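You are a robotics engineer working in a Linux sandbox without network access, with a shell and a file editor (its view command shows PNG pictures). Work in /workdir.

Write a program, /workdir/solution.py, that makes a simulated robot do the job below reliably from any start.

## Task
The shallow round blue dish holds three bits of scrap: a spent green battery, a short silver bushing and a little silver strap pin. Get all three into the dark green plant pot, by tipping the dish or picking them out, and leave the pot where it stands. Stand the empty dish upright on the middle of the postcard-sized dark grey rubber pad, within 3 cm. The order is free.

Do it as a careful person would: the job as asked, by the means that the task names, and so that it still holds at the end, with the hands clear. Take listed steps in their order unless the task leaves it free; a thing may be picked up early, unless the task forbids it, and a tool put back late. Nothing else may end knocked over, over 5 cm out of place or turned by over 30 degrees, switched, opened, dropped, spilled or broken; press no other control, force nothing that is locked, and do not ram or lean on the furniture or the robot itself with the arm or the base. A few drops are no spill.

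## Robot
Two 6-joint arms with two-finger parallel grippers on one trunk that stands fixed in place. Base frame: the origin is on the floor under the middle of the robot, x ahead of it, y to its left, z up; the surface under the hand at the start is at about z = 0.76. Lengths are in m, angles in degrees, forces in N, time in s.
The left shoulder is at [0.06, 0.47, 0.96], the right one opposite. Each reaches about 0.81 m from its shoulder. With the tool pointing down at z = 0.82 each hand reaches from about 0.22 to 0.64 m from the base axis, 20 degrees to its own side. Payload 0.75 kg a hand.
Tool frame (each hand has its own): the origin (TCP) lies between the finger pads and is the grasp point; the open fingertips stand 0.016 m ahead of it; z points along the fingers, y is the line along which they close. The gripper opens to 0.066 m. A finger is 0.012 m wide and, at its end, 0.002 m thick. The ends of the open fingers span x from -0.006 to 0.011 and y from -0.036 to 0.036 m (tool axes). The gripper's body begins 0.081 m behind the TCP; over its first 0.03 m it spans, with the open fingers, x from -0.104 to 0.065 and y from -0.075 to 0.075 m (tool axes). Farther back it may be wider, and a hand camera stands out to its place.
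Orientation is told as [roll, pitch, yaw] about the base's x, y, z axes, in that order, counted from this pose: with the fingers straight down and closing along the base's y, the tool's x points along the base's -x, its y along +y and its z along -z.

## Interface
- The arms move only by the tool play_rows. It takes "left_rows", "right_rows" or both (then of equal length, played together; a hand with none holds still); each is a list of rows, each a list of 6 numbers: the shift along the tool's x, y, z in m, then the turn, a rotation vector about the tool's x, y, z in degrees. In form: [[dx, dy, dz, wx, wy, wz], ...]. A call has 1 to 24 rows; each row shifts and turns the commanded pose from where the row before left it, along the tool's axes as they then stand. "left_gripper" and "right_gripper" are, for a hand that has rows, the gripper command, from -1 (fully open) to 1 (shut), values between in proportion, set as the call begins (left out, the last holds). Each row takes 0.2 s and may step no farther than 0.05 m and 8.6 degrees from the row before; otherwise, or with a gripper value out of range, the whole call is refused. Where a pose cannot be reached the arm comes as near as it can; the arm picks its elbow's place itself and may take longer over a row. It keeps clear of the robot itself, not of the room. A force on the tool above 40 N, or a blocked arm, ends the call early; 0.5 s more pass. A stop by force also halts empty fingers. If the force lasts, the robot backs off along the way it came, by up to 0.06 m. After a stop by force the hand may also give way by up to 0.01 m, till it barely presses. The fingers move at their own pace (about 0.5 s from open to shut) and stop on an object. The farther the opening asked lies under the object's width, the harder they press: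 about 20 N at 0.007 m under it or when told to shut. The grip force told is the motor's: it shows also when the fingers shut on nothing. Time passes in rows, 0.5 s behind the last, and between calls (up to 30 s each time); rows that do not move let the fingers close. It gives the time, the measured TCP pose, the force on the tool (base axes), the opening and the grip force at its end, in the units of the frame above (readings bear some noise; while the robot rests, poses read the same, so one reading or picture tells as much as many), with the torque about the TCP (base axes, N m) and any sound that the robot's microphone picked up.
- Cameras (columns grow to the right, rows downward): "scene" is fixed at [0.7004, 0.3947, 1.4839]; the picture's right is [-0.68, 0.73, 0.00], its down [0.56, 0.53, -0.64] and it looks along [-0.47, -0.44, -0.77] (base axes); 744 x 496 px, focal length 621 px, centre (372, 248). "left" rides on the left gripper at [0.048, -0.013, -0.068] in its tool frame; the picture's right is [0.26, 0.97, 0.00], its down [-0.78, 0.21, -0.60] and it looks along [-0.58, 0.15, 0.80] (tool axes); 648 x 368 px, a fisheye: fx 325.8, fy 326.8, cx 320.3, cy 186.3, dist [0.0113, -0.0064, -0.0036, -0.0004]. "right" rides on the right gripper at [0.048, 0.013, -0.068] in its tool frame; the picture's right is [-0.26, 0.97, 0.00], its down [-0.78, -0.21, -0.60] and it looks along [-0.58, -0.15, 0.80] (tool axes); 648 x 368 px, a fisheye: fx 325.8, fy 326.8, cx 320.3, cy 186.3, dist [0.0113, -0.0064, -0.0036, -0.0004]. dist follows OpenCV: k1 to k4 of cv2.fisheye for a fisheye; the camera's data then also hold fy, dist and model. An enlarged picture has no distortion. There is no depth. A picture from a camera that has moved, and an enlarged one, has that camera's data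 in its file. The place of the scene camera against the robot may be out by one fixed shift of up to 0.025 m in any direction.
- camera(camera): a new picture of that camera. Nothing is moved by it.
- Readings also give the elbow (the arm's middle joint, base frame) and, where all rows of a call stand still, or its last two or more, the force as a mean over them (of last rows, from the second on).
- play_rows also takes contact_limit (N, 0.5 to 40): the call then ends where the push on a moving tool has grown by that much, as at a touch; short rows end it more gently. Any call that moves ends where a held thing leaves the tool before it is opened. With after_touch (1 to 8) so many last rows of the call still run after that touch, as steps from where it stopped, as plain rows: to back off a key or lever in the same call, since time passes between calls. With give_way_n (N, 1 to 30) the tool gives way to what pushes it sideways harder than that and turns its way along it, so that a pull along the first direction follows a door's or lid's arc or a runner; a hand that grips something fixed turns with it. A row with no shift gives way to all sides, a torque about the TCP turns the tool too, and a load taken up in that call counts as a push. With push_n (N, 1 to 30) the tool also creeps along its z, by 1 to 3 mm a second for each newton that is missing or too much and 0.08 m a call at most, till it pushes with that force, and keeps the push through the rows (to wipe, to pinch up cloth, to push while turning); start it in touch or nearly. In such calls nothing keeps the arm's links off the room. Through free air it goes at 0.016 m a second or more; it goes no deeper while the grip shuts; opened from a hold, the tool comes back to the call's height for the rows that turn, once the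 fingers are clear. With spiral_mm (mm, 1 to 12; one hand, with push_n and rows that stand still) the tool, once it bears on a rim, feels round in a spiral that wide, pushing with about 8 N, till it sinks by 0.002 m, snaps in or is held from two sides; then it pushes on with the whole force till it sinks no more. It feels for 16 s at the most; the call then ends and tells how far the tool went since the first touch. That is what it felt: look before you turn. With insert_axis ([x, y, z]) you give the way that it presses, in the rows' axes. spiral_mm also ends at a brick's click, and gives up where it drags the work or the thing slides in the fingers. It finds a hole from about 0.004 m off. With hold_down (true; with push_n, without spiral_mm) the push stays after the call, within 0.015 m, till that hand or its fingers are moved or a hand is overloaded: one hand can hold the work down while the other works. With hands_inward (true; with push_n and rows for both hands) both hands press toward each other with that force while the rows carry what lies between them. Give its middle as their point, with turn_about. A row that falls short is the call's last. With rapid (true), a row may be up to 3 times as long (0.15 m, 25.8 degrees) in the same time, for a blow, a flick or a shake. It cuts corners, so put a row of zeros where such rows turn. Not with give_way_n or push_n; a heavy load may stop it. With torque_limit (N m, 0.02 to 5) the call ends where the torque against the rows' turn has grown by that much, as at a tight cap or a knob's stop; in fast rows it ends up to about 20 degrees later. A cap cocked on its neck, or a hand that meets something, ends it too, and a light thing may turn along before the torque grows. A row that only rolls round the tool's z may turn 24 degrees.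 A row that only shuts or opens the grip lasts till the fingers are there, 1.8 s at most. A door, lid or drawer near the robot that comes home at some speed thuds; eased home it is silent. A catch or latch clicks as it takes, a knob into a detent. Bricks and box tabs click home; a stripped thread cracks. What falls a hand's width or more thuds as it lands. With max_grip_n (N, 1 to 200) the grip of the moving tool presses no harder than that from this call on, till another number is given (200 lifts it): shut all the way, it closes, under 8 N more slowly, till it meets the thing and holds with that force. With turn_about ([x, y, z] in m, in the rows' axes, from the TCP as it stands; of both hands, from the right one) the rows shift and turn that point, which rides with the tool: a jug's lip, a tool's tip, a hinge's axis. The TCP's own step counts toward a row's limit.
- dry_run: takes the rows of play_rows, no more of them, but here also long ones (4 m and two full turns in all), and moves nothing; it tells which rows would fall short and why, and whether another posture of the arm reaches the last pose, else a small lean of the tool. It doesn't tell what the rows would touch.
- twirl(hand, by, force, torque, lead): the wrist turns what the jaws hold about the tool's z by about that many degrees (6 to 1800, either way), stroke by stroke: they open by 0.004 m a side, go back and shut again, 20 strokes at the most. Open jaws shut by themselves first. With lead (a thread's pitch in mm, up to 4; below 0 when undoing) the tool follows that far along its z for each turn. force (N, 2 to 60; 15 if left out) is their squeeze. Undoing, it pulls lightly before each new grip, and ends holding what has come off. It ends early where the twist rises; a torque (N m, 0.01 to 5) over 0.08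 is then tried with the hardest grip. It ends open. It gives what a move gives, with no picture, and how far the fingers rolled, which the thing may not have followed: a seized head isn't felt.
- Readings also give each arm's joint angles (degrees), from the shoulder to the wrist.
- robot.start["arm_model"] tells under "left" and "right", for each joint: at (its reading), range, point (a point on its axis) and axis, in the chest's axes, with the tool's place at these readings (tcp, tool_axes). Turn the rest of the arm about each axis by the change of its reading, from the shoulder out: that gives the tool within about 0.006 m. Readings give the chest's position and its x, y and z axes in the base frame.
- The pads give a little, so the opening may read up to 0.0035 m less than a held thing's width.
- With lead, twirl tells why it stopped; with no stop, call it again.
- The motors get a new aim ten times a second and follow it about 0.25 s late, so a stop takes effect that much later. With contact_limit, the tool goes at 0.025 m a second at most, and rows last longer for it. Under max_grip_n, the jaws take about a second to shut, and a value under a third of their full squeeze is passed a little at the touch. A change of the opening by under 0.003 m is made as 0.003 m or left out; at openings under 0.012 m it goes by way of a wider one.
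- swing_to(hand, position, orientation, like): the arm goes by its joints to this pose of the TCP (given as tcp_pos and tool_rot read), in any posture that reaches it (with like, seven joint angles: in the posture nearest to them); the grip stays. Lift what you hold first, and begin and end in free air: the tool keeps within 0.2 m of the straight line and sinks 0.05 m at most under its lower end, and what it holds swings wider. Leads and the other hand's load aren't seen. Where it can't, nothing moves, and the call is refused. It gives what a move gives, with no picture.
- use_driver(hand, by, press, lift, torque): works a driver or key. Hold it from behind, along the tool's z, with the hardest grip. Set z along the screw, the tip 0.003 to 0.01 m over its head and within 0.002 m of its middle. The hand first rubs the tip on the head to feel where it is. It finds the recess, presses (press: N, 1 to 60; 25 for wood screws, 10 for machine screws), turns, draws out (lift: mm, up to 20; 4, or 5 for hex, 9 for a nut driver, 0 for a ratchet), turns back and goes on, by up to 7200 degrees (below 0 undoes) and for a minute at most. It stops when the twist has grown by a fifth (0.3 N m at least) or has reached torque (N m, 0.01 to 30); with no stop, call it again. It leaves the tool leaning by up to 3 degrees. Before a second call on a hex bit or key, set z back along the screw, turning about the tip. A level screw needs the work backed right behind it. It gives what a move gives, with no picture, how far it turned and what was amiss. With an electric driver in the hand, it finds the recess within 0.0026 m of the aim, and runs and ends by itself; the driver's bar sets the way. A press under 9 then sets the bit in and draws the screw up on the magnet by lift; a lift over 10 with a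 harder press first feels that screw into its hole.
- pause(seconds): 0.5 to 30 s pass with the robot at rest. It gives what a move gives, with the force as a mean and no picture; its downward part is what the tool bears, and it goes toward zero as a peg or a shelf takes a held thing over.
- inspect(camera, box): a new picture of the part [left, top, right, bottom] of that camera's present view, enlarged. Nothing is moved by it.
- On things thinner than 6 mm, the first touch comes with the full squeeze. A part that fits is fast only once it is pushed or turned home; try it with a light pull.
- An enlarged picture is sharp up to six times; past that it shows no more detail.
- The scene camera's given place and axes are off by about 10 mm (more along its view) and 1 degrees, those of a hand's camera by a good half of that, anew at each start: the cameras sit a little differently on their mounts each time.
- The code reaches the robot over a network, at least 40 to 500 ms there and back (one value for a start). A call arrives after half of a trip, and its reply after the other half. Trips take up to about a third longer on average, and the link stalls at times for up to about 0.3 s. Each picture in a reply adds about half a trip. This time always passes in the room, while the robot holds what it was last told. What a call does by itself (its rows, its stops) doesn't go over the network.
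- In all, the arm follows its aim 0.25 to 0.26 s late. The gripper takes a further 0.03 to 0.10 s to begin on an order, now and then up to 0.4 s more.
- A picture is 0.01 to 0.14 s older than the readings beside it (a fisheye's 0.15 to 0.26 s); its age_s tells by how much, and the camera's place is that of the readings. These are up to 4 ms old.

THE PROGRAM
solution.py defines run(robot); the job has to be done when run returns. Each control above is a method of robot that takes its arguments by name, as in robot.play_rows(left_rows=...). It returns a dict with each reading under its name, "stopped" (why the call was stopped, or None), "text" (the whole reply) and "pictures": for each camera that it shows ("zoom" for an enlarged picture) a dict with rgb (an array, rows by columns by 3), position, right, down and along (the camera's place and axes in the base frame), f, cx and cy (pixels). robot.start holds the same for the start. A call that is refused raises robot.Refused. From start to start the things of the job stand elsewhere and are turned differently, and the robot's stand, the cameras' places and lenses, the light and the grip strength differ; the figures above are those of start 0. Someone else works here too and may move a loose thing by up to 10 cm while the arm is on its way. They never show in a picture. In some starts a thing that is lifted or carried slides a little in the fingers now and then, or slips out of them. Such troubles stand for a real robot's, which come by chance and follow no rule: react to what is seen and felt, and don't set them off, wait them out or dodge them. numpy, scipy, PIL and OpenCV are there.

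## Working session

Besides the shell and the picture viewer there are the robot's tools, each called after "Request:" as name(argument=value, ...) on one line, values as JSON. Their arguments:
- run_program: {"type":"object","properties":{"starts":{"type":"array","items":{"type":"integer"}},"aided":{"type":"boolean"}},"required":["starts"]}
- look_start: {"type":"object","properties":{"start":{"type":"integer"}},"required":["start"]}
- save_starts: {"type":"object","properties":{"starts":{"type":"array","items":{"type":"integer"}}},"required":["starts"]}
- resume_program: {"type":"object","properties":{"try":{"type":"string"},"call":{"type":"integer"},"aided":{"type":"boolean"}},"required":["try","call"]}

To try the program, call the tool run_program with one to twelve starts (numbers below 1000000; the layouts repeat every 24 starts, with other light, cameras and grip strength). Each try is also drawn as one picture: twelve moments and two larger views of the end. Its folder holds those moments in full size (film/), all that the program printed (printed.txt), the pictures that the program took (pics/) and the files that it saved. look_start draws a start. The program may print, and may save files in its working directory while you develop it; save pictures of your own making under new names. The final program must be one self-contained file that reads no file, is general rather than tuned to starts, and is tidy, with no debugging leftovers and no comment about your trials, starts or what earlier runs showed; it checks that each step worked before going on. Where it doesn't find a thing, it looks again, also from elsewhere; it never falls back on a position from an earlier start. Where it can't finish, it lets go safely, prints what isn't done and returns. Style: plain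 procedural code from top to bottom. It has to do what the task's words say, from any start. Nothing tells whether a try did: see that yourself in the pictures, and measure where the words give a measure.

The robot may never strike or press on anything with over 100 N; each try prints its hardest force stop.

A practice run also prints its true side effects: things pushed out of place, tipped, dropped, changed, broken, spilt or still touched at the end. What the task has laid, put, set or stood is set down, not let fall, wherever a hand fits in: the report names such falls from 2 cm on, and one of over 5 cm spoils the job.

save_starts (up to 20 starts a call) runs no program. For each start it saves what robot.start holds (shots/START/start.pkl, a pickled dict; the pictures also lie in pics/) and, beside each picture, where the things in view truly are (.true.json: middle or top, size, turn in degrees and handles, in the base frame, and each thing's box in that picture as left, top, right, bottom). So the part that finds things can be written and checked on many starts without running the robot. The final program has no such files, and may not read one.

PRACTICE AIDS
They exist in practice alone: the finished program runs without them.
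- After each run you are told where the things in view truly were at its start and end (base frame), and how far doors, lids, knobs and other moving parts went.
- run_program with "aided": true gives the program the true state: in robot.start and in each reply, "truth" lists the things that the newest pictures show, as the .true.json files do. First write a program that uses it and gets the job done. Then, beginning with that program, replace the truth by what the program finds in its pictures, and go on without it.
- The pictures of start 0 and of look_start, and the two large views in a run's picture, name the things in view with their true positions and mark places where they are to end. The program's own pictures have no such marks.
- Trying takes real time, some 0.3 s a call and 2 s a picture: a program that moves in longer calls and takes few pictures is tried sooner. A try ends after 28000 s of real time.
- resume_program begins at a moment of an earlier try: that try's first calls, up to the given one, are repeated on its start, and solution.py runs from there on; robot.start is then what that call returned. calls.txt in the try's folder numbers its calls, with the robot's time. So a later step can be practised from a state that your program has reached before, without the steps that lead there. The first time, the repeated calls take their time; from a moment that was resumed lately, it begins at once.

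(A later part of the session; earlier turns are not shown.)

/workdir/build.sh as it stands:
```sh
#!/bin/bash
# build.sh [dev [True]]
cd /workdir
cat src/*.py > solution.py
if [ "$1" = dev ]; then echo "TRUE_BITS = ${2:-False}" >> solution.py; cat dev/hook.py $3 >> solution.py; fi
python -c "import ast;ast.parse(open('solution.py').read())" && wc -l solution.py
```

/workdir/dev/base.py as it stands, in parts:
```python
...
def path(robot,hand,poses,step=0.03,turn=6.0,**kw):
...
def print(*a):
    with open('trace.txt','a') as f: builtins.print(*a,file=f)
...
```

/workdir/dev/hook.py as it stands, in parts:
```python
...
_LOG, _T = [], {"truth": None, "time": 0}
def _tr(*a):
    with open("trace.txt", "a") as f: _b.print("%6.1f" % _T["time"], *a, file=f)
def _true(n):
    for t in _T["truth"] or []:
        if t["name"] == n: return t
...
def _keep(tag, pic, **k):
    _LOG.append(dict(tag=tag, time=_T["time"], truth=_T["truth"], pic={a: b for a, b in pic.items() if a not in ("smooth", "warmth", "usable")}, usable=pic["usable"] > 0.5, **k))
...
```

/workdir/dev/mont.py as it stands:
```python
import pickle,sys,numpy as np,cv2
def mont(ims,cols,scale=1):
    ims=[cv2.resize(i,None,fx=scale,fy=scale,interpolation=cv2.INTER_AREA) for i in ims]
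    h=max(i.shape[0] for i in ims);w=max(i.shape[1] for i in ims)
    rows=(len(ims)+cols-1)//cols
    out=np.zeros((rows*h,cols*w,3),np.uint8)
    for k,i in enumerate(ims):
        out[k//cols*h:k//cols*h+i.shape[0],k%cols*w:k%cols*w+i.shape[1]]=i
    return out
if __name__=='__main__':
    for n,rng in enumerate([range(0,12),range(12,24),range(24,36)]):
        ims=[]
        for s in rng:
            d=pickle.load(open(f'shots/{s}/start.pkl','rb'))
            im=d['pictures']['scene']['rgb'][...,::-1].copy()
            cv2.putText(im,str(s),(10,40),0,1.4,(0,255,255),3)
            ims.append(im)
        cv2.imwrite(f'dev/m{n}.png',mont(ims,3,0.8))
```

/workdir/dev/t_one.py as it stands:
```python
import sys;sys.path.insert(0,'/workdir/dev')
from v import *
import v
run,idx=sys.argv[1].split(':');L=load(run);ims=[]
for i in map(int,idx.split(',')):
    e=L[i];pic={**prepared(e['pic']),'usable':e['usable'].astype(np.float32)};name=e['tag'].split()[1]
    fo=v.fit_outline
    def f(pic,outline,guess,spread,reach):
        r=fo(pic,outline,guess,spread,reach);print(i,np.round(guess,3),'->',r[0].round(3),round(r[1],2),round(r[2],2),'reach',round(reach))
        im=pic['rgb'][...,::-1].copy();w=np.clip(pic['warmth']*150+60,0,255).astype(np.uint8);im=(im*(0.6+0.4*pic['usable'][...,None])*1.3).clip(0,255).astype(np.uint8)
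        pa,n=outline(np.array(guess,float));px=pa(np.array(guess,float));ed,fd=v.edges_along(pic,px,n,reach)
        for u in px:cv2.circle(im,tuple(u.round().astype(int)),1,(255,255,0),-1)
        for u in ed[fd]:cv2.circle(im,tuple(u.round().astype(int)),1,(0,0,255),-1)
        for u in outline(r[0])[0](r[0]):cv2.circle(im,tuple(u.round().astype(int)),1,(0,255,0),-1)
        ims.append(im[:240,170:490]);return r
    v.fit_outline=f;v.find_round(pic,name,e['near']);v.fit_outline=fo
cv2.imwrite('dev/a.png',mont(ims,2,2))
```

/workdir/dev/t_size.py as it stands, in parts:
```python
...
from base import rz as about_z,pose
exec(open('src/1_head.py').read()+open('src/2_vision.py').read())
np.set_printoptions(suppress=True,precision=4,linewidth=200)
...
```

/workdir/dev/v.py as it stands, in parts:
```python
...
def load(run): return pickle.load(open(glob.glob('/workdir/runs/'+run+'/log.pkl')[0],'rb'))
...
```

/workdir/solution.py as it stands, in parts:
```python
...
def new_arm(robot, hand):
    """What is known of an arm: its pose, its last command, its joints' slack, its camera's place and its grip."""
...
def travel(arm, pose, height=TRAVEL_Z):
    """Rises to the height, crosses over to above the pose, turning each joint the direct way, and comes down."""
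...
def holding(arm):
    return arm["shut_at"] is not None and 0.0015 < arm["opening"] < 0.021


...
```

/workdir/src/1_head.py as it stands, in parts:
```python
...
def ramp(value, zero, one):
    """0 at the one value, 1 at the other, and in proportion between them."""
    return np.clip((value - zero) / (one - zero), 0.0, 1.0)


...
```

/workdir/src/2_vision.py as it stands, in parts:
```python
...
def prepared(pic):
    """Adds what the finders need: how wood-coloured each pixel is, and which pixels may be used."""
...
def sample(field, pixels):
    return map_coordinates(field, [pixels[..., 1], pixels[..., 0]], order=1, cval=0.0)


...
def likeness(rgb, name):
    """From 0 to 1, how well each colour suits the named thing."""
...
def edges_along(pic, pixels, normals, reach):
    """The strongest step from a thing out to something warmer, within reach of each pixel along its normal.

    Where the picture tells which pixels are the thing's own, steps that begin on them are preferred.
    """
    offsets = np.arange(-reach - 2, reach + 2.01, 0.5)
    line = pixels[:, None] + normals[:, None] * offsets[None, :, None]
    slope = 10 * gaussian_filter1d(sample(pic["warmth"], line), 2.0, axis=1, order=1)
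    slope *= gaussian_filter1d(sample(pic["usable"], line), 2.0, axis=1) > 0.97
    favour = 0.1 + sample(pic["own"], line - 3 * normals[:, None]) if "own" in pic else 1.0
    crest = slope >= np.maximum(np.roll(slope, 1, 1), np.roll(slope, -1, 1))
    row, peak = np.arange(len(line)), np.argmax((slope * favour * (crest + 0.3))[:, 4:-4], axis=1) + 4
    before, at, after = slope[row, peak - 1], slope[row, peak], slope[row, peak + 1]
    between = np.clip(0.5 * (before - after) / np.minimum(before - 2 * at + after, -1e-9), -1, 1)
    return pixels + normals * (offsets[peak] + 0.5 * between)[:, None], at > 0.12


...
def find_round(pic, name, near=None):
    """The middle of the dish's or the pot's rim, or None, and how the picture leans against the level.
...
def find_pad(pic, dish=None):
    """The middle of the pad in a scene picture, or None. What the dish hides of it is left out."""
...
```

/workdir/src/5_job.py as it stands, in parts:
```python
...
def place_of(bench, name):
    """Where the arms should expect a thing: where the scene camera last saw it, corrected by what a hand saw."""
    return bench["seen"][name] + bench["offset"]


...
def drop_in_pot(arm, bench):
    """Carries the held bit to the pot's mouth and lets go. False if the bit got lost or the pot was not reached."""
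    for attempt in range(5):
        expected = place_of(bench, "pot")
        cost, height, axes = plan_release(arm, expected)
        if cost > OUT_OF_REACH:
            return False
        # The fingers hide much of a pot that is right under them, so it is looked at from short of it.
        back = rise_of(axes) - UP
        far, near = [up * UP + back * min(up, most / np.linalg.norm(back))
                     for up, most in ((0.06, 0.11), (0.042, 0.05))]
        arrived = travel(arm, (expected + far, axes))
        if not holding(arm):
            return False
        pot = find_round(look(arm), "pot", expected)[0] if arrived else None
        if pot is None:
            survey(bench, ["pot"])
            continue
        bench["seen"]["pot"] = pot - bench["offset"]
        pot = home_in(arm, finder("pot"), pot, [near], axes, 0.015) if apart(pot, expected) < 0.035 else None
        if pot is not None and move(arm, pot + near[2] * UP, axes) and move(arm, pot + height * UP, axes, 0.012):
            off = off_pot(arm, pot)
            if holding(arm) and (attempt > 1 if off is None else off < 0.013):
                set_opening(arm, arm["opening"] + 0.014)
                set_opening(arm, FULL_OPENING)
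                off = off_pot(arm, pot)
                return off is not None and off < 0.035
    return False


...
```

```bash
cd /workdir && cat > dev/t_own.py <<'EOF'
import sys;sys.path.insert(0,'/workdir/dev')
import v as V
from v import *
from multiprocessing import Pool
_fo=V.fit_outline;F=[]
def fo(*a):
    r=_fo(*a);F.append(r);return r
V.fit_outline=fo
def own(pic,kind):
    if kind=='none': return pic
    if kind=='like': return {**pic,'own':likeness(pic['smooth'],'pot')}
    if kind=='cool': return {**pic,'own':ramp(pic['warmth'],0.55,0.25)}
    if kind=='cool2': return {**pic,'own':ramp(pic['warmth'],0.35,0.1)}
KINDS=['none','like','cool','cool2']
def one(f):
    L=pickle.load(open(f,'rb'));out=[]
    for i,e in enumerate(L):
        if e['tag']!='hand pot': continue
        pic={**prepared(e['pic']),'usable':e['usable'].astype(np.float32)};pic.pop('own',None)
        row=[]
        for k in KINDS:
            F.clear();p,_=V.find_round(own(pic,k),'pot',e['near'])
            fit=[r for r in F if p is not None and np.allclose(r[0][:3],p)]
            row.append((p,fit[0][2] if fit else 0))
        out.append((f.split('/')[-2],i,row))
    return out
if __name__=='__main__':
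    fs=sorted(glob.glob('/workdir/runs/01[1-9]*/log.pkl'))
    with Pool(4) as P: R=sum(P.map(one,fs),[])
    pickle.dump(R,open('dev/own.pkl','wb'))
    for j,k in enumerate(KINDS):
        oe=np.array([r[2][j][1] for r in R]);print(k,len(oe),'fail',(oe==0).sum(),'<0.8',((oe>0)&(oe<0.8)).sum(),'mean',oe.mean().round(3))
    for n,i,row in R:
        ps=[p for p,_ in row]
        if any(p is None for p in ps) or np.ptp(np.array(ps),axis=0).max()>0.003:
            print(n,i,' | '.join('None' if p is None else '%s %.2f'%((p*1000).round(),o) for p,o in row))
EOF
nproc; time OMP_NUM_THREADS=1 python dev/t_own.py
```

```text
2
none 634 fail 90 <0.8 11 mean 0.833
like 634 fail 100 <0.8 23 mean 0.813
cool 634 fail 93 <0.8 15 mean 0.828
cool2 634 fail 99 <0.8 20 mean 0.817
013_start24 30 None | None | None | None
013_start24 51 None | None | None | None
013_start24 54 None | None | None | None
013_start25 17 None | None | None | None
013_start25 35 None | None | None | None
013_start25 44 [500. -23. 845.] 0.95 | [498. -21. 842.] 0.82 | [498. -21. 842.] 0.82 | [498. -21. 842.] 0.82
013_start25 47 None | None | None | None
013_start25 50 [496. -14. 856.] 0.66 | [499. -25. 845.] 0.66 | [496. -14. 856.] 0.66 | [496. -14. 856.] 0.66
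013_start25 53 [498. -19. 850.] 0.88 | None | [498. -19. 850.] 0.88 | [498. -19. 850.] 0.88
013_start25 56 [499. -20. 850.] 0.86 | None | [499. -20. 850.] 0.86 | [499. -20. 850.] 0.86
013_start25 62 [501. -21. 844.] 0.85 | [500. -27. 837.] 0.66 | None | None
013_start25 65 [501. -21. 844.] 0.98 | [501. -24. 841.] 0.67 | [501. -21. 844.] 0.81 | [501. -24. 841.] 0.65
013_start25 68 [501. -21. 844.] 0.98 | [501. -24. 841.] 0.69 | [501. -21. 844.] 0.98 | [501. -24. 841.] 0.69
013_start26 51 None | None | None | None
013_start26 54 [455. -58. 846.] 0.95 | [451. -52. 850.] 0.97 | [451. -52. 850.] 0.92 | [451. -52. 850.] 0.92
013_start26 63 [444. -63. 848.] 0.90 | [444. -63. 847.] 0.88 | [444. -63. 848.] 0.90 | [442. -63. 844.] 0.99
013_start27 32 None | None | None | None
013_start27 35 None | None | None | None
013_start27 38 None | None | None | None
013_start27 41 None | None | None | None
013_start29 36 [ 421. -156.  846.] 0.80 | [ 421. -156.  846.] 0.80 | [ 421. -156.  846.] 0.80 | [ 421. -151.  852.] 0.87
013_start32 39 [ 439. -129.  845.] 0.96 | [ 439. -130.  840.] 0.79 | [ 439. -130.  844.] 0.78 | [ 439. -130.  845.] 0.84
013_start32 53 None | None | None | None
013_start32 84 None | None | None | None
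013_start32 90 [ 439. -129.  845.] 0.99 | [ 438. -130.  838.] 0.70 | [ 439. -129.  845.] 0.99 | [ 438. -131.  838.] 0.74
014_start24 29 None | None | None | None
014_start24 32 None | None | None | None
014_start24 35 None | None | None | None
014_start24 38 None | None | None | None
014_start24 41 None | None | None | None
014_start24 44 None | None | None | None
014_start26 29 None | None | None | None
014_start26 32 None | None | None | None
014_start26 35 None | None | None | None
014_start26 38 None | None | None | None
014_start26 41 None | None | None | None
014_start26 59 None | None | None | None
014_start26 68 None | None | None | None
014_start26 71 None | None | None | None
014_start26 74 None | None | None | None
014_start26 80 None | None | None | None
014_start26 83 None | None | None | None
014_start26 112 None | None | None | None
014_start28 35 [ 371. -138.  848.] 0.93 | None | [ 371. -138.  848.] 0.95 | None
014_start28 41 [ 370. -136.  848.] 0.92 | None | [ 370. -136.  848.] 0.90 | None
014_start28 47 [ 370. -137.  848.] 0.86 | [ 370. -137.  847.] 0.90 | None | None
014_start28 50 [ 370. -136.  848.] 0.90 | [ 370. -137.  848.] 0.82 | [ 370. -136.  848.] 0.90 | None
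014_start28 53 [ 370. -136.  847.] 0.81 | None | None | None
014_start28 56 [ 370. -136.  847.] 0.90 | None | [ 370. -136.  848.] 0.88 | None
014_start28 62 None | None | [ 373. -138.  849.] 0.97 | None
014_start28 71 None | None | None | None
014_start28 80 None | None | None | None
014_start28 83 None | None | None | None
014_start28 92 None | None | None | None
014_start28 95 None | None | None | None
014_start28 98 None | None | None | None
014_start28 125 None | None | None | None
014_start28 131 None | None | None | None
014_start28 134 None | None | None | None
014_start30 31 None | None | None | None
014_start30 34 None | None | None | None
014_start30 37 None | None | None | None
014_start30 40 None | None | None | None
014_start32 35 None | None | None | None
014_start32 38 [ 489. -182.  846.] 0.96 | None | [ 489. -182.  846.] 0.96 | [ 489. -181.  846.] 0.96
014_start32 41 None | None | None | None
014_start32 44 None | None | None | None
014_start32 47 None | None | None | None
014_start32 50 None | None | None | None
014_start32 53 None | None | None | None
014_start32 59 None | None | None | None
014_start32 62 None | None | None | None
014_start32 65 None | None | None | None
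014_start32 68 None | None | None | None
014_start32 71 None | None | None | None
014_start32 74 None | None | None | None
014_start32 77 None | None | None | None
014_start32 80 None | None | None | None
014_start32 83 None | None | None | None
014_start32 92 None | None | None | None
014_start32 124 None | None | None | None
014_start32 127 None | None | None | None
014_start32 130 None | None | None | None
014_start32 133 None | None | None | None
015_start25 16 None | None | None | None
015_start25 18 None | None | [502. -19. 840.] 0.98 | None
015_start25 35 [501. -25. 846.] 0.96 | [497. -20. 838.] 0.73 | [501. -25. 846.] 0.94 | [497. -19. 837.] 0.84
015_start25 52 [499. -21. 851.] 0.78 | [499. -26. 847.] 0.71 | [499. -21. 851.] 0.78 | [499. -21. 851.] 0.78
015_start25 75 [505. -33. 854.] 1.00 | [506. -32. 855.] 0.98 | [505. -33. 854.] 1.00 | None
015_start25 78 [499. -27. 850.] 0.83 | [500. -28. 853.] 0.80 | [496. -23. 847.] 0.71 | [500. -29. 853.] 0.85
015_start25 83 [501. -25. 851.] 0.80 | [501. -25. 851.] 0.78 | [501. -25. 851.] 0.80 | None
015_start25 89 None | None | None | None
015_start25 92 None | None | None | None
015_start25 116 None | None | None | None
015_start25 119 None | None | None | None
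015_start25 139 None | None | None | None
015_start25 145 None | None | None | None
015_start25 148 None | None | None | None
015_start25 156 None | None | None | None
015_start26 40 None | None | None | None
015_start27 36 None | None | None | None
015_start27 39 None | None | None | None
015_start28 53 None | None | None | None
015_start29 32 None | None | None | None
015_start29 40 None | None | None | None
015_start29 43 None | None | None | None
015_start32 34 [ 450. -141.  845.] 0.73 | None | None | [ 450. -141.  845.] 0.73
015_start32 37 None | None | None | None
017_start13 48 None | None | None | None
017_start17 8 [449. -76. 842.] 1.00 | [447. -71. 842.] 0.88 | None | [447. -71. 842.] 0.88
017_start17 23 [454. -78. 842.] 0.97 | None | [454. -78. 842.] 0.97 | [454. -78. 841.] 0.90
017_start38 6 [447. -84. 847.] 0.90 | [448. -82. 837.] 0.60 | [446. -84. 846.] 0.63 | [446. -84. 846.] 0.63
017_start38 7 [447. -83. 846.] 1.00 | None | [447. -83. 846.] 1.00 | [447. -83. 846.] 1.00
017_start38 31 None | None | None | None
019_start44 15 None | None | None | None
019_start44 17 None | None | None | None
019_start44 19 None | None | None | None
019_start44 21 None | None | None | None
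019_start44 23 None | None | None | None
real	2m9.030s
user	3m53.095s
sys	0m11.363s
```

```bash
cd /workdir && python dev/t_one.py 019_start44:15,21 && python dev/v.py 3 1 019_start44:13,14,15,17,23,25,26,27,28 && cp dev/a.png dev/b.png && python dev/t_one.py 019_start44:15,21 >/dev/null; grep -n "pot" runs/019_start44/trace.txt | head -50
```

```text
15 [ 0.483 -0.036  0.845  0.     0.   ] -> [ 0.481 -0.037  0.855  0.003  0.006] 0.61 0.52 reach 25
15 [ 0.484 -0.047  0.845  0.     0.   ] -> [ 0.478 -0.037  0.863  0.003  0.002] 0.6 0.36 reach 24
21 [ 0.483 -0.036  0.845  0.     0.   ] -> [ 0.478 -0.037  0.862  0.001  0.001] 0.57 0.54 reach 25
21 [ 0.484 -0.047  0.845  0.     0.   ] -> [ 0.479 -0.038  0.861  0.007  0.002] 0.57 0.57 reach 25
8:  11.4 see#0 scene pot [ 0.4817 -0.0405  0.845 ] lean [ 0. -0.] (1.0, 0.97) vs true [-4.  8.  0.]
19:  24.1 see#2 scene pot [ 0.4817 -0.0405  0.845 ] lean [ 0. -0.] (1.0, 0.97) vs true [-4.  9.  0.]
37:  48.4 see#6 hand pot [ 0.4873 -0.0415  0.8454] lean [-0.6  1. ] (0.63, 1.0) vs true [1. 8. 0.]
39:  51.1 see#7 hand pot [ 0.4876 -0.0417  0.8455] lean [-0.7  1. ] (0.62, 1.0) vs true [2. 7. 1.]
43:  55.8 see#8 hand pot [ 0.4884 -0.0422  0.8458] lean [0.  1.1] (0.57, 1.0) vs true [2. 7. 1.]
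46:  60.7 see#9 hand pot [ 0.4883 -0.0422  0.8456] lean [-0.2  1. ] (0.78, 1.0) vs true [2. 7. 1.]
47:  60.7 drop_in_pot -> True
57:  71.0 see#11 scene pot [ 0.4817 -0.0405  0.845 ] lean [ 0. -0.] (1.0, 0.97) vs true [-4.  8.  0.]
74: 107.2 see#15 hand pot None lean [0. 0.] (0.6, 0.36) vs true None
76: 107.2 see#16 scene pot [ 0.4817 -0.0406  0.845 ] lean [ 0. -0.] (1.0, 0.97) vs true [-4.  8.  0.]
79: 110.4 see#17 hand pot None lean [0. 0.] (0.59, 0.39) vs true None
81: 110.4 see#18 scene pot [ 0.4817 -0.0406  0.845 ] lean [ 0. -0.] (1.0, 0.97) vs true [-4.  8.  0.]
84: 113.7 see#19 hand pot None lean [0. 0.] (0.57, 0.45) vs true None
86: 113.7 see#20 scene pot [ 0.4817 -0.0406  0.845 ] lean [ 0. -0.] (1.0, 0.97) vs true [-4.  8.  0.]
89: 117.0 see#21 hand pot None lean [0. 0.] (0.57, 0.57) vs true None
91: 117.0 see#22 scene pot [ 0.4817 -0.0406  0.845 ] lean [ 0. -0.] (1.0, 0.97) vs true [-4.  8.  0.]
94: 120.3 see#23 hand pot None lean [0. 0.] (0.57, 0.54) vs true None
96: 120.3 see#24 scene pot [ 0.4817 -0.0405  0.845 ] lean [ 0. -0.] (1.0, 0.97) vs true [-4.  8.  0.]
97: 120.3 drop_in_pot -> False
119: 161.0 see#26 scene pot [ 0.4817 -0.0406  0.845 ] lean [ 0. -0.] (1.0, 0.97) vs true [-4.  8.  0.]
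136: 195.5 see#30 hand pot [ 0.4895 -0.0368  0.8404] lean [0.4 0.6] (0.42, 0.96) vs true [ 4. 12. -5.]
138: 198.3 see#31 hand pot [ 0.4901 -0.0374  0.8417] lean [0.8 1.4] (0.69, 1.0) vs true [ 4. 12. -3.]
142: 203.1 see#32 hand pot [ 0.4897 -0.038   0.8418] lean [-0.   0.6] (0.44, 1.0) vs true [ 4. 11. -3.]
145: 207.9 see#33 hand pot [ 0.4901 -0.0383  0.842 ] lean [0.8 1.3] (0.78, 1.0) vs true [ 4. 11. -3.]
146: 207.9 drop_in_pot -> True
156: 219.3 see#35 scene pot [ 0.4818 -0.0404  0.845 ] lean [ 0. -0.] (1.0, 0.97) vs true [-4.  9.  0.]
174: 247.4 see#40 hand pot [ 0.4892 -0.0367  0.8412] lean [0.9 0.7] (0.52, 0.98) vs true [ 3. 12. -4.]
176: 250.2 see#41 hand pot [ 0.4899 -0.0371  0.8416] lean [0.7 1.3] (0.7, 1.0) vs true [ 4. 12. -3.]
180: 254.8 see#42 hand pot [ 0.4899 -0.0378  0.8418] lean [0.  0.7] (0.45, 1.0) vs true [ 4. 11. -3.]
183: 259.3 see#43 hand pot [ 0.4901 -0.0381  0.8417] lean [0.9 1.3] (0.77, 1.0) vs true [ 4. 11. -3.]
184: 259.3 drop_in_pot -> True
194: 270.6 see#45 scene pot [ 0.4818 -0.0405  0.845 ] lean [ 0. -0.] (1.0, 0.97) vs true [-4.  9.  0.]
201: 283.4 see#47 scene pot [ 0.4818 -0.0405  0.845 ] lean [ 0. -0.] (1.0, 0.97) vs true [-4.  9.  0.]
212: 298.5 see#49 scene pot [ 0.4818 -0.0404  0.845 ] lean [ 0. -0.] (1.0, 0.97) vs true [-4.  9.  0.]
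234: 351.6 see#52 scene pot [ 0.4818 -0.0404  0.845 ] lean [ 0. -0.] (1.0, 0.97) vs true [-4.  9.  0.]
```

View /workdir/dev/a.png

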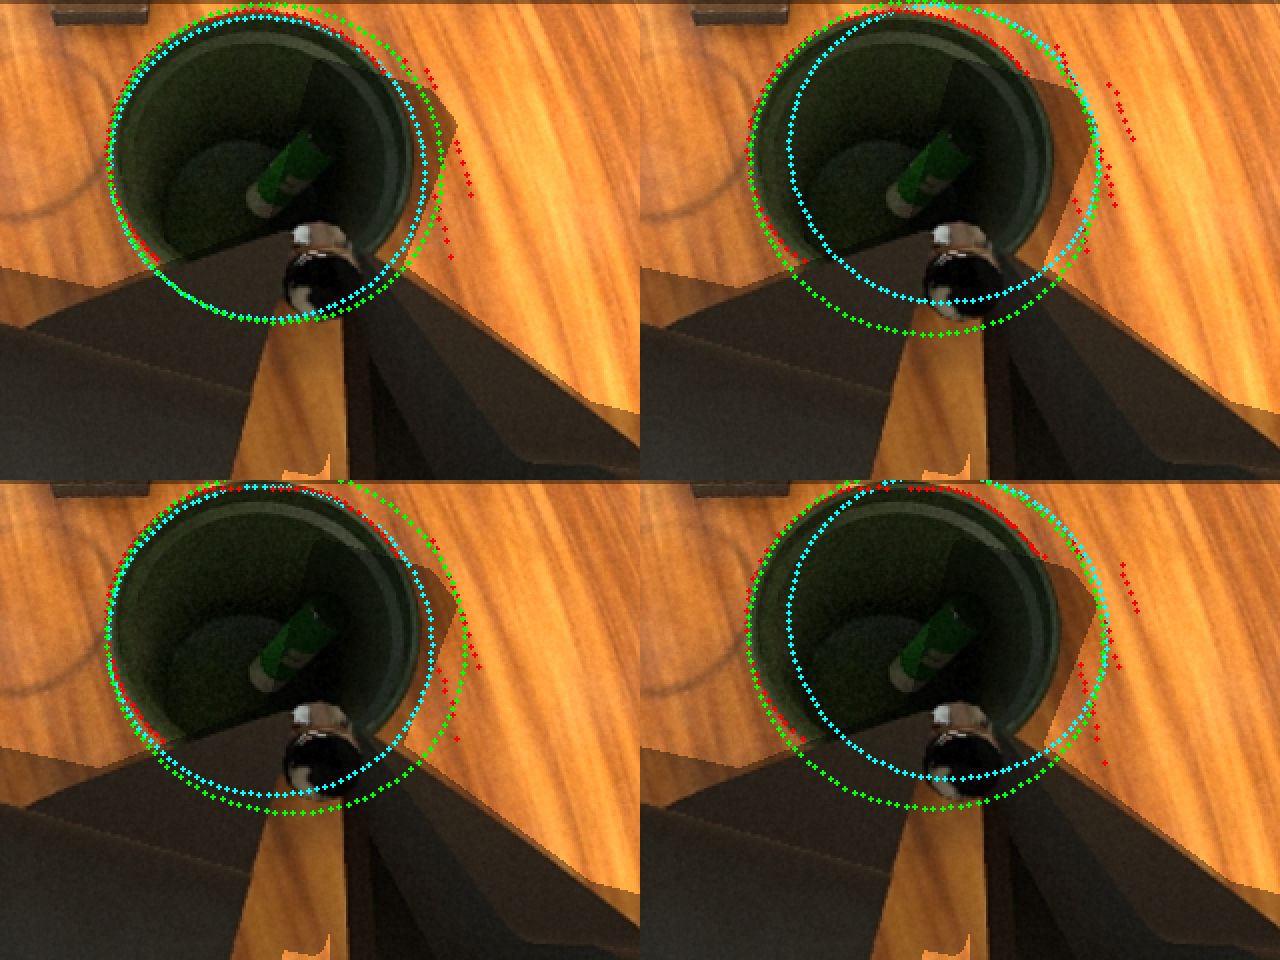

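```bash
cd /workdir && cat > dev/t_gate.py <<'EOF'
import sys;sys.path.insert(0,'/workdir/dev')
import v as V
from v import *
from multiprocessing import Pool
_fo=V.fit_outline;F=[];G={'g':9}
def fo(*a):
    r=_fo(*a);F.append(r);return r
V.fit_outline=fo
_ea=V.edges_along
def ea(pic,pixels,normals,reach):
    e,f=_ea(pic,pixels,normals,reach)
    return e,f&(sample(pic['warmth'],e-3*normals)<G['g'])
V.edges_along=ea
KINDS=[9,0.55,0.4]
tag=sys.argv[1].replace('_',' ');name=tag.split()[1]
def one(f):
    L=pickle.load(open(f,'rb'));out=[]
    for i,e in enumerate(L):
        if e['tag']!=tag: continue
        pic={**prepared(e['pic']),'usable':e['usable'].astype(np.float32)};pic.pop('own',None)
        row=[]
        for k in KINDS:
            G['g']=k
            F.clear();p,_=V.find_round(pic,name,e['near'])
            fit=[r for r in F if p is not None and (np.allclose(r[0][:3],p) or 'tip' not in pic)]
            row.append((p,max(r[2] for r in fit) if fit else 0))
        out.append((f.split('/')[-2],i,row))
    return out
if __name__=='__main__':
    fs=sorted(glob.glob('/workdir/runs/01[1-9]*/log.pkl'))
    with Pool(2) as P: R=sum(P.map(one,fs),[])
    for j,k in enumerate(KINDS):
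        oe=np.array([r[2][j][1] for r in R]);print(k,len(oe),'fail',(oe==0).sum(),'<0.8',((oe>0)&(oe<0.8)).sum(),'mean',oe.mean().round(3))
    for n,i,row in R:
        ps=[p for p,_ in row]
        if all(p is None for p in ps): continue
        if any(p is None for p in ps) or np.ptp(np.array(ps),axis=0).max()>0.002:
            print(n,i,' | '.join('None' if p is None else '%s %.2f'%((p*1000).round(),o) for p,o in row))
EOF
time OMP_NUM_THREADS=1 python dev/t_gate.py hand_pot; time OMP_NUM_THREADS=1 python dev/t_gate.py hand_dish
```

```text
9 634 fail 90 <0.8 11 mean 0.833
0.55 634 fail 80 <0.8 9 mean 0.85
0.4 634 fail 86 <0.8 20 mean 0.836
011_start2 15 [446. -65. 849.] 1.00 | [446. -64. 847.] 0.97 | [447. -64. 846.] 0.97
012_start16 25 [443. -65. 846.] 1.00 | [443. -64. 843.] 1.00 | [443. -64. 842.] 1.00
012_start20 17 [490. -39. 843.] 0.86 | [493. -39. 840.] 1.00 | [493. -39. 840.] 1.00
013_start24 33 [ 473. -104.  846.] 0.78 | [ 472. -104.  846.] 0.77 | None
013_start25 17 None | [502. -18. 840.] 0.98 | [502. -17. 840.] 0.98
013_start26 54 [455. -58. 846.] 0.95 | [451. -52. 850.] 0.92 | [450. -52. 850.] 0.92
013_start29 36 [ 421. -156.  846.] 0.80 | [ 421. -156.  846.] 0.80 | [ 421. -150.  852.] 0.84
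014_start26 68 None | [460. -71. 849.] 0.88 | [460. -71. 849.] 0.88
014_start26 80 None | [456. -83. 847.] 0.89 | [456. -83. 847.] 0.89
014_start28 41 [ 370. -136.  848.] 0.92 | None | None
014_start28 62 None | [ 371. -140.  848.] 1.00 | [ 372. -139.  848.] 0.97
014_start28 89 [ 367. -132.  846.] 0.81 | [ 367. -132.  846.] 0.81 | None
014_start32 115 [ 486. -178.  845.] 0.81 | [ 486. -178.  845.] 0.81 | None
014_start32 118 [ 486. -178.  844.] 0.84 | [ 486. -178.  844.] 0.84 | None
014_start32 121 [ 486. -178.  844.] 0.81 | [ 486. -178.  844.] 0.81 | None
015_start25 16 None | [502. -19. 840.] 1.00 | [502. -19. 840.] 1.00
015_start25 18 None | [502. -19. 840.] 0.98 | [502. -19. 840.] 0.98
015_start25 55 [499. -23. 845.] 0.85 | [500. -29. 843.] 0.84 | [500. -29. 843.] 0.84
015_start25 78 [499. -27. 850.] 0.83 | [500. -29. 854.] 0.90 | None
015_start25 83 [501. -25. 851.] 0.80 | [501. -25. 851.] 0.80 | [495. -24. 825.] 0.63
015_start32 34 [ 450. -141.  845.] 0.73 | None | None
017_start38 21 [447. -73. 858.] 0.71 | [447. -88. 843.] 1.00 | [447. -88. 843.] 1.00
017_start38 31 None | [447. -85. 846.] 1.00 | [447. -85. 846.] 1.00
017_start38 33 [446. -84. 850.] 0.88 | [446. -84. 849.] 0.82 | [447. -85. 844.] 1.00
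017_start39 8 [398. -52. 843.] 0.83 | [398. -52. 843.] 0.83 | [398. -49. 840.] 0.94
019_start44 15 None | [489. -37. 840.] 1.00 | [489. -37. 840.] 1.00
019_start44 17 None | [489. -37. 841.] 1.00 | [489. -37. 841.] 1.00
019_start44 19 None | [489. -37. 840.] 0.98 | [489. -37. 840.] 0.98
019_start44 21 None | [489. -37. 840.] 1.00 | [489. -37. 840.] 1.00
019_start44 23 None | [489. -37. 840.] 1.00 | [489. -37. 840.] 1.00
9 989 fail 91 <0.8 5 mean 0.903
0.55 989 fail 91 <0.8 4 mean 0.903
0.4 989 fail 91 <0.8 4 mean 0.903
real	1m19.411s
user	2m19.585s
sys	0m8.642s

real	2m11.509s
user	3m53.077s
sys	0m4.240s
```

```bash
cd /workdir && python - <<'EOF'
import re
p='src/2_vision.py';s=open(p).read()
old='''    """The strongest step from a thing out to something warmer, within reach of each pixel along its normal.

    Where the picture tells which pixels are the thing's own, steps that begin on them are preferred.
    """'''
new='''    """The strongest step from a thing out to something warmer, within reach of each pixel along its normal.

    Where the picture tells which pixels are the thing's own, steps that begin on them are preferred.
    Gives the steps' pixels and which of them count: a faint one does not, nor does one in the wood's grain.
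    """'''
assert old in s; s=s.replace(old,new)
old='''    return pixels + normals * (offsets[peak] + 0.5 * between)[:, None], at > 0.12
'''
new='''    edges = pixels + normals * (offsets[peak] + 0.5 * between)[:, None]
    return edges, (at > 0.12) & (sample(pic["warmth"], edges - 3 * normals) < 0.55)
'''
assert old in s; s=s.replace(old,new); open(p,'w').write(s)
p='src/5_job.py';s=open(p).read()
old='''    for attempt in range(5):
        expected = place_of(bench, "pot")
        cost, height'''
new='''    for attempt, aside in enumerate((0.0, 0.0, 0.025, -0.025, 0.0)):
        expected = place_of(bench, "pot")
        cost, height'''
assert old in s; s=s.replace(old,new)
old='''travel(arm, (expected + far, axes))'''
new='''travel(arm, (expected + far + aside * axes[:, 1], axes))'''
assert old in s; s=s.replace(old,new); open(p,'w').write(s)
EOF
./build.sh; ls shots | wc -l
cat > dev/t_cmp.py <<'EOF'
import pickle,glob,importlib.util,numpy as np
def mod(p):
    s=importlib.util.spec_from_file_location('m',p);m=importlib.util.module_from_spec(s);s.loader.exec_module(m);return m
A,B=mod('/workdir/solution_v018.py'),mod('/workdir/solution.py')
class R:
    Refused=ValueError
    def swing_to(s,**k): raise ValueError
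for f in sorted(glob.glob('/workdir/shots/*/start.pkl'),key=lambda f:int(f.split('/')[-2])):
    st=pickle.load(open(f,'rb'));o=[]
    for M in (A,B):
        pic=M.prepared(st['pictures']['scene']);d=M.find_round(pic,'dish')[0];p=M.find_round(pic,'pot')[0];pad=M.find_pad(pic,d)
        r=R();r.start=st;arms=[M.new_arm(r,h) for h in M.HANDS]
        o.append(([d,p,pad]+[a['mount']['position'] for a in arms],[round(float(a['mount_fit']),2) for a in arms]))
    df=['--' if a is None and b is None else 'LOST' if b is None else 'NEW' if a is None else '%.1f'%(np.linalg.norm(a-b)*1000) for a,b in zip(o[0][0],o[1][0])]
    print(f.split('/')[-2],*df,o[0][1],o[1][1])
EOF
OMP_NUM_THREADS=1 python dev/t_cmp.py
```

```text
1147 solution.py
40
0 0.0 0.0 0.0 0.0 0.0 [0.0, 0.92] [0.0, 0.92]
1 0.0 0.0 0.0 0.0 0.0 [0.84, 0.95] [0.84, 0.95]
2 0.0 0.0 0.0 0.0 0.0 [0.0, 0.84] [0.0, 0.84]
3 0.0 0.0 0.0 0.0 0.0 [0.98, 0.95] [0.98, 0.95]
4 0.0 0.0 0.0 0.0 0.0 [0.81, 0.0] [0.81, 0.0]
5 0.0 0.0 0.0 0.0 0.0 [0.8, 0.97] [0.8, 0.97]
6 0.0 0.0 0.0 0.0 0.0 [0.84, 0.91] [0.84, 0.91]
7 0.0 0.0 0.0 0.0 0.0 [0.84, 0.0] [0.84, 0.0]
8 0.0 0.0 0.0 0.0 0.0 [0.0, 0.88] [0.0, 0.88]
9 0.0 0.0 0.1 0.0 0.0 [0.88, 1.0] [0.88, 1.0]
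10 0.0 0.0 0.0 0.0 0.0 [0.0, 0.81] [0.0, 0.81]
11 0.0 0.0 0.0 0.0 0.0 [0.94, 0.92] [0.94, 0.92]
12 0.0 0.0 0.0 0.0 0.0 [0.8, 0.92] [0.8, 0.92]
13 0.0 0.0 0.0 0.0 0.0 [0.81, 0.91] [0.81, 0.91]
14 0.0 0.0 0.0 0.0 0.0 [0.97, 0.91] [0.97, 0.91]
15 0.0 0.0 0.0 0.0 0.0 [0.88, 0.89] [0.88, 0.89]
16 0.0 0.0 0.0 0.0 0.0 [0.84, 0.84] [0.84, 0.84]
17 0.0 0.0 0.0 0.0 0.0 [0.78, 0.0] [0.78, 0.0]
18 0.0 0.0 0.0 0.0 0.0 [0.95, 0.8] [0.95, 0.8]
19 0.0 0.0 0.0 0.0 0.0 [0.0, 0.92] [0.0, 0.92]
20 0.0 0.0 0.0 0.0 0.0 [0.86, 0.89] [0.86, 0.89]
21 0.0 0.0 0.0 0.0 0.0 [0.86, 0.81] [0.86, 0.81]
22 0.0 0.0 0.0 0.0 0.0 [0.84, 0.97] [0.84, 0.97]
23 0.0 0.0 0.0 0.0 0.0 [0.77, 0.89] [0.77, 0.89]
24 0.0 0.0 0.0 0.0 0.0 [0.92, 0.94] [0.92, 0.94]
25 0.0 0.0 0.0 0.0 0.0 [0.91, 0.92] [0.91, 0.92]
26 0.0 0.0 0.0 0.0 0.0 [0.0, 0.77] [0.0, 0.77]
27 0.0 0.0 0.0 0.0 0.0 [0.94, 0.98] [0.94, 0.98]
28 0.0 0.0 0.0 0.0 0.0 [0.88, 0.84] [0.88, 0.84]
29 0.0 0.0 0.0 0.0 0.0 [0.86, 0.97] [0.86, 0.97]
30 0.0 0.0 0.0 0.0 0.0 [0.88, 0.91] [0.88, 0.91]
31 0.0 0.0 0.0 0.0 0.0 [0.0, 0.0] [0.0, 0.0]
32 0.0 0.0 0.0 0.0 0.0 [0.0, 0.8] [0.0, 0.8]
33 0.0 0.0 0.0 0.0 0.0 [0.0, 1.0] [0.0, 1.0]
34 0.0 0.0 0.0 0.0 0.0 [0.0, 0.0] [0.0, 0.0]
35 0.0 0.0 0.0 0.0 0.0 [0.78, 0.89] [0.78, 0.89]
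36 0.0 0.0 0.0 0.0 0.0 [0.77, 0.95] [0.77, 0.95]
37 0.0 0.0 0.0 0.0 0.0 [0.98, 0.94] [0.98, 0.94]
38 0.0 0.0 0.0 0.0 0.0 [0.78, 0.95] [0.78, 0.95]
39 0.0 0.0 0.0 0.0 0.0 [0.89, 0.88] [0.89, 0.88]
```

```bash
cd /workdir && cp solution.py solution_v020.py && cat > dev/h_pot.py <<'EOF'
_so2 = set_opening
def _pot(arm, tag):
    r = arm["robot"].camera(camera=arm["hand"]); t = _true("plant pot")
    _keep("rel " + tag, prepared(r["pictures"][arm["hand"]]))
    _tr("POT", tag, "#%d" % (len(_LOG) - 1), t and t["centre"], t and t["yaw"], "tip", arm["pose"][0].round(3), "pitch", round(float(np.degrees(np.arccos(-arm["pose"][1][2, 2])))), "w", arm["opening"], [(n["name"], n["centre"]) for n in _T["truth"] if n["name"] == "aa battery"])
def set_opening(arm, o):
    rel = holding(arm) and o > 0 and arm["pose"][0][2] > 0.83
    if rel: _pot(arm, "before")
    _so2(arm, o)
    if rel: _pot(arm, "after1"); _T["rel"] = True
    elif _T.pop("rel", False): _pot(arm, "after2")
EOF
./build.sh dev False dev/h_pot.py
```

```text
1256 solution.py
```

Request:
run_program(starts=[43,46,47], aided=true)

```text
start 43: the program ran to its end; ended at 262 s after 128 calls; force stops 0; side effects: none; picture: runs/020_start43/film.png
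truly, at the start (base frame, m): aa battery middle [0.462, 0.03, 0.774], turned -90.0 degrees; plant pot middle [0.466, -0.152, 0.803], turned -3.0 degrees; tuner bushing middle [0.434, 0.014, 0.775], turned -90.0 degrees; strap pin middle [0.434, 0.046, 0.772], turned -90.0 degrees; pick dish middle [0.45, 0.03, 0.772], turned -90.0 degrees; parts pad middle [0.311, -0.13, 0.761], turned 118.0 degrees; sanding block middle [0.57, -0.18, 0.773], turned -20.0 degrees; cross screwdriver middle [0.55, -0.41, 0.775], turned -82.0 degrees; flat screwdriver middle [0.605, -0.41, 0.775], turned -86.0 degrees; rosewood blank middle [0.67, -0.05, 0.763], turned -87.0 degrees; brass control plate middle [0.71, -0.25, 0.761], turned -70.0 degrees
truly, at the end (base frame, m): aa battery middle [0.456, -0.162, 0.771], turned 63.0 degrees; plant pot middle [0.466, -0.167, 0.803], turned -3.0 degrees; pick dish middle [0.308, -0.132, 0.774], turned -110.0 degrees; parts pad middle [0.311, -0.13, 0.761], turned 118.0 degrees; cross screwdriver middle [0.55, -0.41, 0.775], turned -82.0 degrees; flat screwdriver middle [0.605, -0.41, 0.775], turned -86.0 degrees

start 46: the program ran to its end; ended at 277 s after 126 calls; force stops 0; side effects: none; picture: runs/020_start46/film.png
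truly, at the start (base frame, m): aa battery middle [0.512, 0.18, 0.774], turned -90.0 degrees; plant pot middle [0.496, -0.108, 0.803], turned 6.0 degrees; tuner bushing middle [0.484, 0.164, 0.775], turned -90.0 degrees; strap pin middle [0.484, 0.196, 0.772], turned -90.0 degrees; pick dish middle [0.5, 0.18, 0.772], turned -90.0 degrees; parts pad middle [0.323, -0.008, 0.761], turned 170.0 degrees; sanding block middle [0.62, -0.03, 0.773], turned -20.0 degrees; cross screwdriver middle [0.6, -0.26, 0.775], turned -82.0 degrees; flat screwdriver middle [0.655, -0.26, 0.775], turned -86.0 degrees
truly, at the end (base frame, m): aa battery middle [0.491, -0.11, 0.789], turned 116.0 degrees; plant pot middle [0.503, -0.118, 0.803], turned 6.0 degrees; pick dish middle [0.323, -0.013, 0.774], turned -116.0 degrees; parts pad middle [0.323, -0.008, 0.761], turned 170.0 degrees
truly, parts that move: polisher switch turns from -24 (shut) to 24 (open) degrees: -24 at the start, -24 to -24 on the way, -24 at the end

start 47: the program ran to its end; ended at 242 s after 127 calls; force stops 0; side effects: none; picture: runs/020_start47/film.png
truly, at the start (base frame, m): aa battery middle [0.462, 0.03, 0.774], turned -90.0 degrees; plant pot middle [0.436, -0.156, 0.803], turned -88.0 degrees; tuner bushing middle [0.434, 0.014, 0.775], turned -90.0 degrees; strap pin middle [0.434, 0.046, 0.772], turned -90.0 degrees; pick dish middle [0.45, 0.03, 0.772], turned -90.0 degrees; parts pad middle [0.306, -0.027, 0.761], turned 69.0 degrees; sanding block middle [0.57, -0.18, 0.773], turned -20.0 degrees; buffing cloth middle [0.603, 0.228, 0.763], its own corners [[0.496, 0.325, 0.763], [0.504, 0.128, 0.763], [0.703, 0.135, 0.763], [0.695, 0.332, 0.763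]], 100% lying open; cross screwdriver middle [0.55, -0.41, 0.775], turned -82.0 degrees; rosewood blank middle [0.67, -0.05, 0.763], turned -87.0 degrees
truly, at the end (base frame, m): aa battery middle [0.427, -0.168, 0.789], turned -37.0 degrees; plant pot middle [0.441, -0.17, 0.803], turned -88.0 degrees; pick dish middle [0.305, -0.026, 0.774], turned -110.0 degrees; parts pad middle [0.306, -0.027, 0.761], turned 69.0 degrees; cross screwdriver middle [0.55, -0.41, 0.775], turned -82.0 degrees; flat screwdriver middle [0.605, -0.41, 0.775], turned -86.0 degrees
```

```bash
cd /workdir && for s in 43 46 47; do echo == $s; grep -E "POT|plan_release" runs/020_start$s/trace.txt | cut -c1-200 | uniq; done; python dev/v.py 3 0.7 020_start43:rel_before 020_start43:rel_after1 020_start43:rel_after2
```

```text
== 43
  11.0 plan_release -> (1.61, 0.01, 65)
  11.0 plan_release -> (0.54, 0.01, 25)
  50.3 plan_release -> (1.35, 0.01, 60)
  66.0 POT before #9 [0.466, -0.152, 0.803] -3.0 tip [ 0.469 -0.149  0.86 ] pitch 60 w 0.013 [('aa battery', [0.464, -0.149, 0.862])]
  68.3 POT after1 #10 [0.465, -0.167, 0.803] -2.0 tip [ 0.469 -0.149  0.859] pitch 60 w 0.027 [('aa battery', [0.457, -0.162, 0.771])]
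  70.0 POT after2 #11 [0.465, -0.167, 0.803] -2.0 tip [ 0.469 -0.149  0.859] pitch 60 w 0.066 [('aa battery', [0.457, -0.162, 0.771])]
  70.0 plan_release -> (1.71, 0.01, 70)
  70.0 plan_release -> (0.54, 0.01, 25)
  97.6 plan_release -> (1.8, 0.01, 70)
 118.0 POT before #21 [0.465, -0.167, 0.803] -2.0 tip [ 0.485 -0.153  0.858] pitch 70 w 0.0104 [('aa battery', [0.457, -0.162, 0.771])]
 119.9 POT after1 #22 [0.466, -0.167, 0.803] -2.0 tip [ 0.485 -0.153  0.858] pitch 70 w 0.0244 [('aa battery', [0.459, -0.164, 0.771])]
 121.5 POT after2 #23 [0.466, -0.167, 0.803] -2.0 tip [ 0.485 -0.153  0.858] pitch 70 w 0.066 [('aa battery', [0.459, -0.164, 0.771])]
 121.5 plan_release -> (1.92, 0.01, 70)
 121.5 plan_release -> (0.54, 0.01, 25)
 161.7 plan_release -> (0.44, 0.01, 25)
 174.4 POT before #33 [0.466, -0.167, 0.803] -2.0 tip [ 0.463 -0.166  0.855] pitch 25 w 0.0062 [('aa battery', [0.459, -0.164, 0.771])]
 176.2 POT after1 #34 [0.466, -0.167, 0.803] -3.0 tip [ 0.463 -0.167  0.853] pitch 25 w 0.0203 [('aa battery', [0.456, -0.162, 0.771])]
 177.8 POT after2 #35 [0.466, -0.167, 0.803] -3.0 tip [ 0.463 -0.167  0.853] pitch 25 w 0.0658 [('aa battery', [0.456, -0.162, 0.771])]
 177.8 plan_release -> (2.1, 0.01, 70)
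 177.8 plan_release -> (0.38, 0.01, 25)
== 46
  11.3 plan_release -> (1.2, 0.01, 50)
  11.3 plan_release -> (0.54, 0.01, 25)
  43.1 plan_release -> (1.05, 0.01, 50)
  59.0 POT before #11 [0.496, -0.108, 0.803] 6.0 tip [ 0.489 -0.113  0.853] pitch 50 w 0.013 [('aa battery', [0.494, -0.105, 0.86])]
  62.4 POT after1 #12 [0.502, -0.118, 0.803] 6.0 tip [ 0.489 -0.113  0.852] pitch 50 w 0.027 [('aa battery', [0.491, -0.11, 0.789])]
  65.0 POT after2 #13 [0.502, -0.118, 0.803] 6.0 tip [ 0.489 -0.113  0.852] pitch 50 w 0.0661 [('aa battery', [0.491, -0.11, 0.789])]
  65.0 plan_release -> (1.04, 0.01, 50)
  65.0 plan_release -> (0.54, 0.01, 25)
 103.3 plan_release -> (1.4, 0.01, 60)
 121.1 POT before #23 [0.502, -0.118, 0.803] 6.0 tip [ 0.494 -0.127  0.857] pitch 60 w 0.0086 [('aa battery', [0.491, -0.11, 0.789])]
 124.4 POT after1 #24 [0.503, -0.118, 0.803] 6.0 tip [ 0.494 -0.127  0.855] pitch 60 w 0.0227 [('aa battery', [0.491, -0.11, 0.789])]
 127.4 POT after2 #25 [0.503, -0.118, 0.803] 6.0 tip [ 0.493 -0.127  0.855] pitch 59 w 0.0661 [('aa battery', [0.491, -0.11, 0.789])]
 127.4 plan_release -> (1.5, 0.01, 65)
 127.4 plan_release -> (0.54, 0.01, 25)
 158.8 plan_release -> (1.71, 0.01, 65)
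 180.5 POT before #35 [0.503, -0.118, 0.803] 6.0 tip [ 0.493 -0.13   0.859] pitch 65 w 0.0104 [('aa battery', [0.491, -0.11, 0.789])]
 184.2 POT after1 #36 [0.503, -0.118, 0.803] 6.0 tip [ 0.494 -0.13   0.859] pitch 65 w 0.0245 [('aa battery', [0.491, -0.11, 0.789])]
 187.3 POT after2 #37 [0.503, -0.118, 0.803] 6.0 tip [ 0.493 -0.13   0.859] pitch 65 w 0.0655 [('aa battery', [0.491, -0.11, 0.789])]
 187.3 plan_release -> (1.5, 0.01, 65)
 187.3 plan_release -> (0.54, 0.01, 25)
== 47
  11.2 plan_release -> (1.11, 0.01, 50)
  11.2 plan_release -> (0.53, 0.01, 25)
  38.2 plan_release -> (1.35, 0.01, 60)
  53.1 POT before #11 [0.436, -0.156, 0.803] -88.0 tip [ 0.441 -0.153  0.86 ] pitch 60 w 0.0133 [('aa battery', [0.436, -0.154, 0.862])]
  54.9 POT after1 #12 [0.44, -0.17, 0.803] -87.0 tip [ 0.441 -0.153  0.859] pitch 60 w 0.0273 [('aa battery', [0.428, -0.168, 0.789])]
  56.5 POT after2 #13 [0.44, -0.17, 0.803] -87.0 tip [ 0.441 -0.153  0.859] pitch 60 w 0.066 [('aa battery', [0.428, -0.168, 0.789])]
  56.5 plan_release -> (1.25, 0.01, 60)
  56.5 plan_release -> (0.53, 0.01, 25)
  83.8 plan_release -> (1.81, 0.01, 70)
 103.8 POT before #23 [0.44, -0.17, 0.803] -87.0 tip [ 0.451 -0.16   0.859] pitch 70 w 0.0105 [('aa battery', [0.428, -0.168, 0.789])]
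 105.6 POT after1 #24 [0.441, -0.17, 0.803] -88.0 tip [ 0.451 -0.16   0.859] pitch 70 w 0.0245 [('aa battery', [0.427, -0.168, 0.789])]
 107.2 POT after2 #25 [0.441, -0.17, 0.803] -88.0 tip [ 0.451 -0.16   0.859] pitch 70 w 0.066 [('aa battery', [0.427, -0.168, 0.789])]
 107.2 plan_release -> (1.56, 0.01, 65)
 107.2 plan_release -> (0.53, 0.01, 25)
 147.4 plan_release -> (0.44, 0.01, 25)
 160.0 POT before #35 [0.441, -0.17, 0.803] -88.0 tip [ 0.442 -0.164  0.858] pitch 25 w 0.0087 [('aa battery', [0.427, -0.168, 0.789])]
 161.8 POT after1 #36 [0.441, -0.17, 0.803] -88.0 tip [ 0.443 -0.165  0.857] pitch 25 w 0.0226 [('aa battery', [0.427, -0.168, 0.789])]
 163.4 POT after2 #37 [0.441, -0.17, 0.803] -88.0 tip [ 0.442 -0.165  0.856] pitch 25 w 0.0657 [('aa battery', [0.427, -0.168, 0.789])]
 163.4 plan_release -> (1.66, 0.01, 65)
 163.4 plan_release -> (0.38, 0.01, 25)
```

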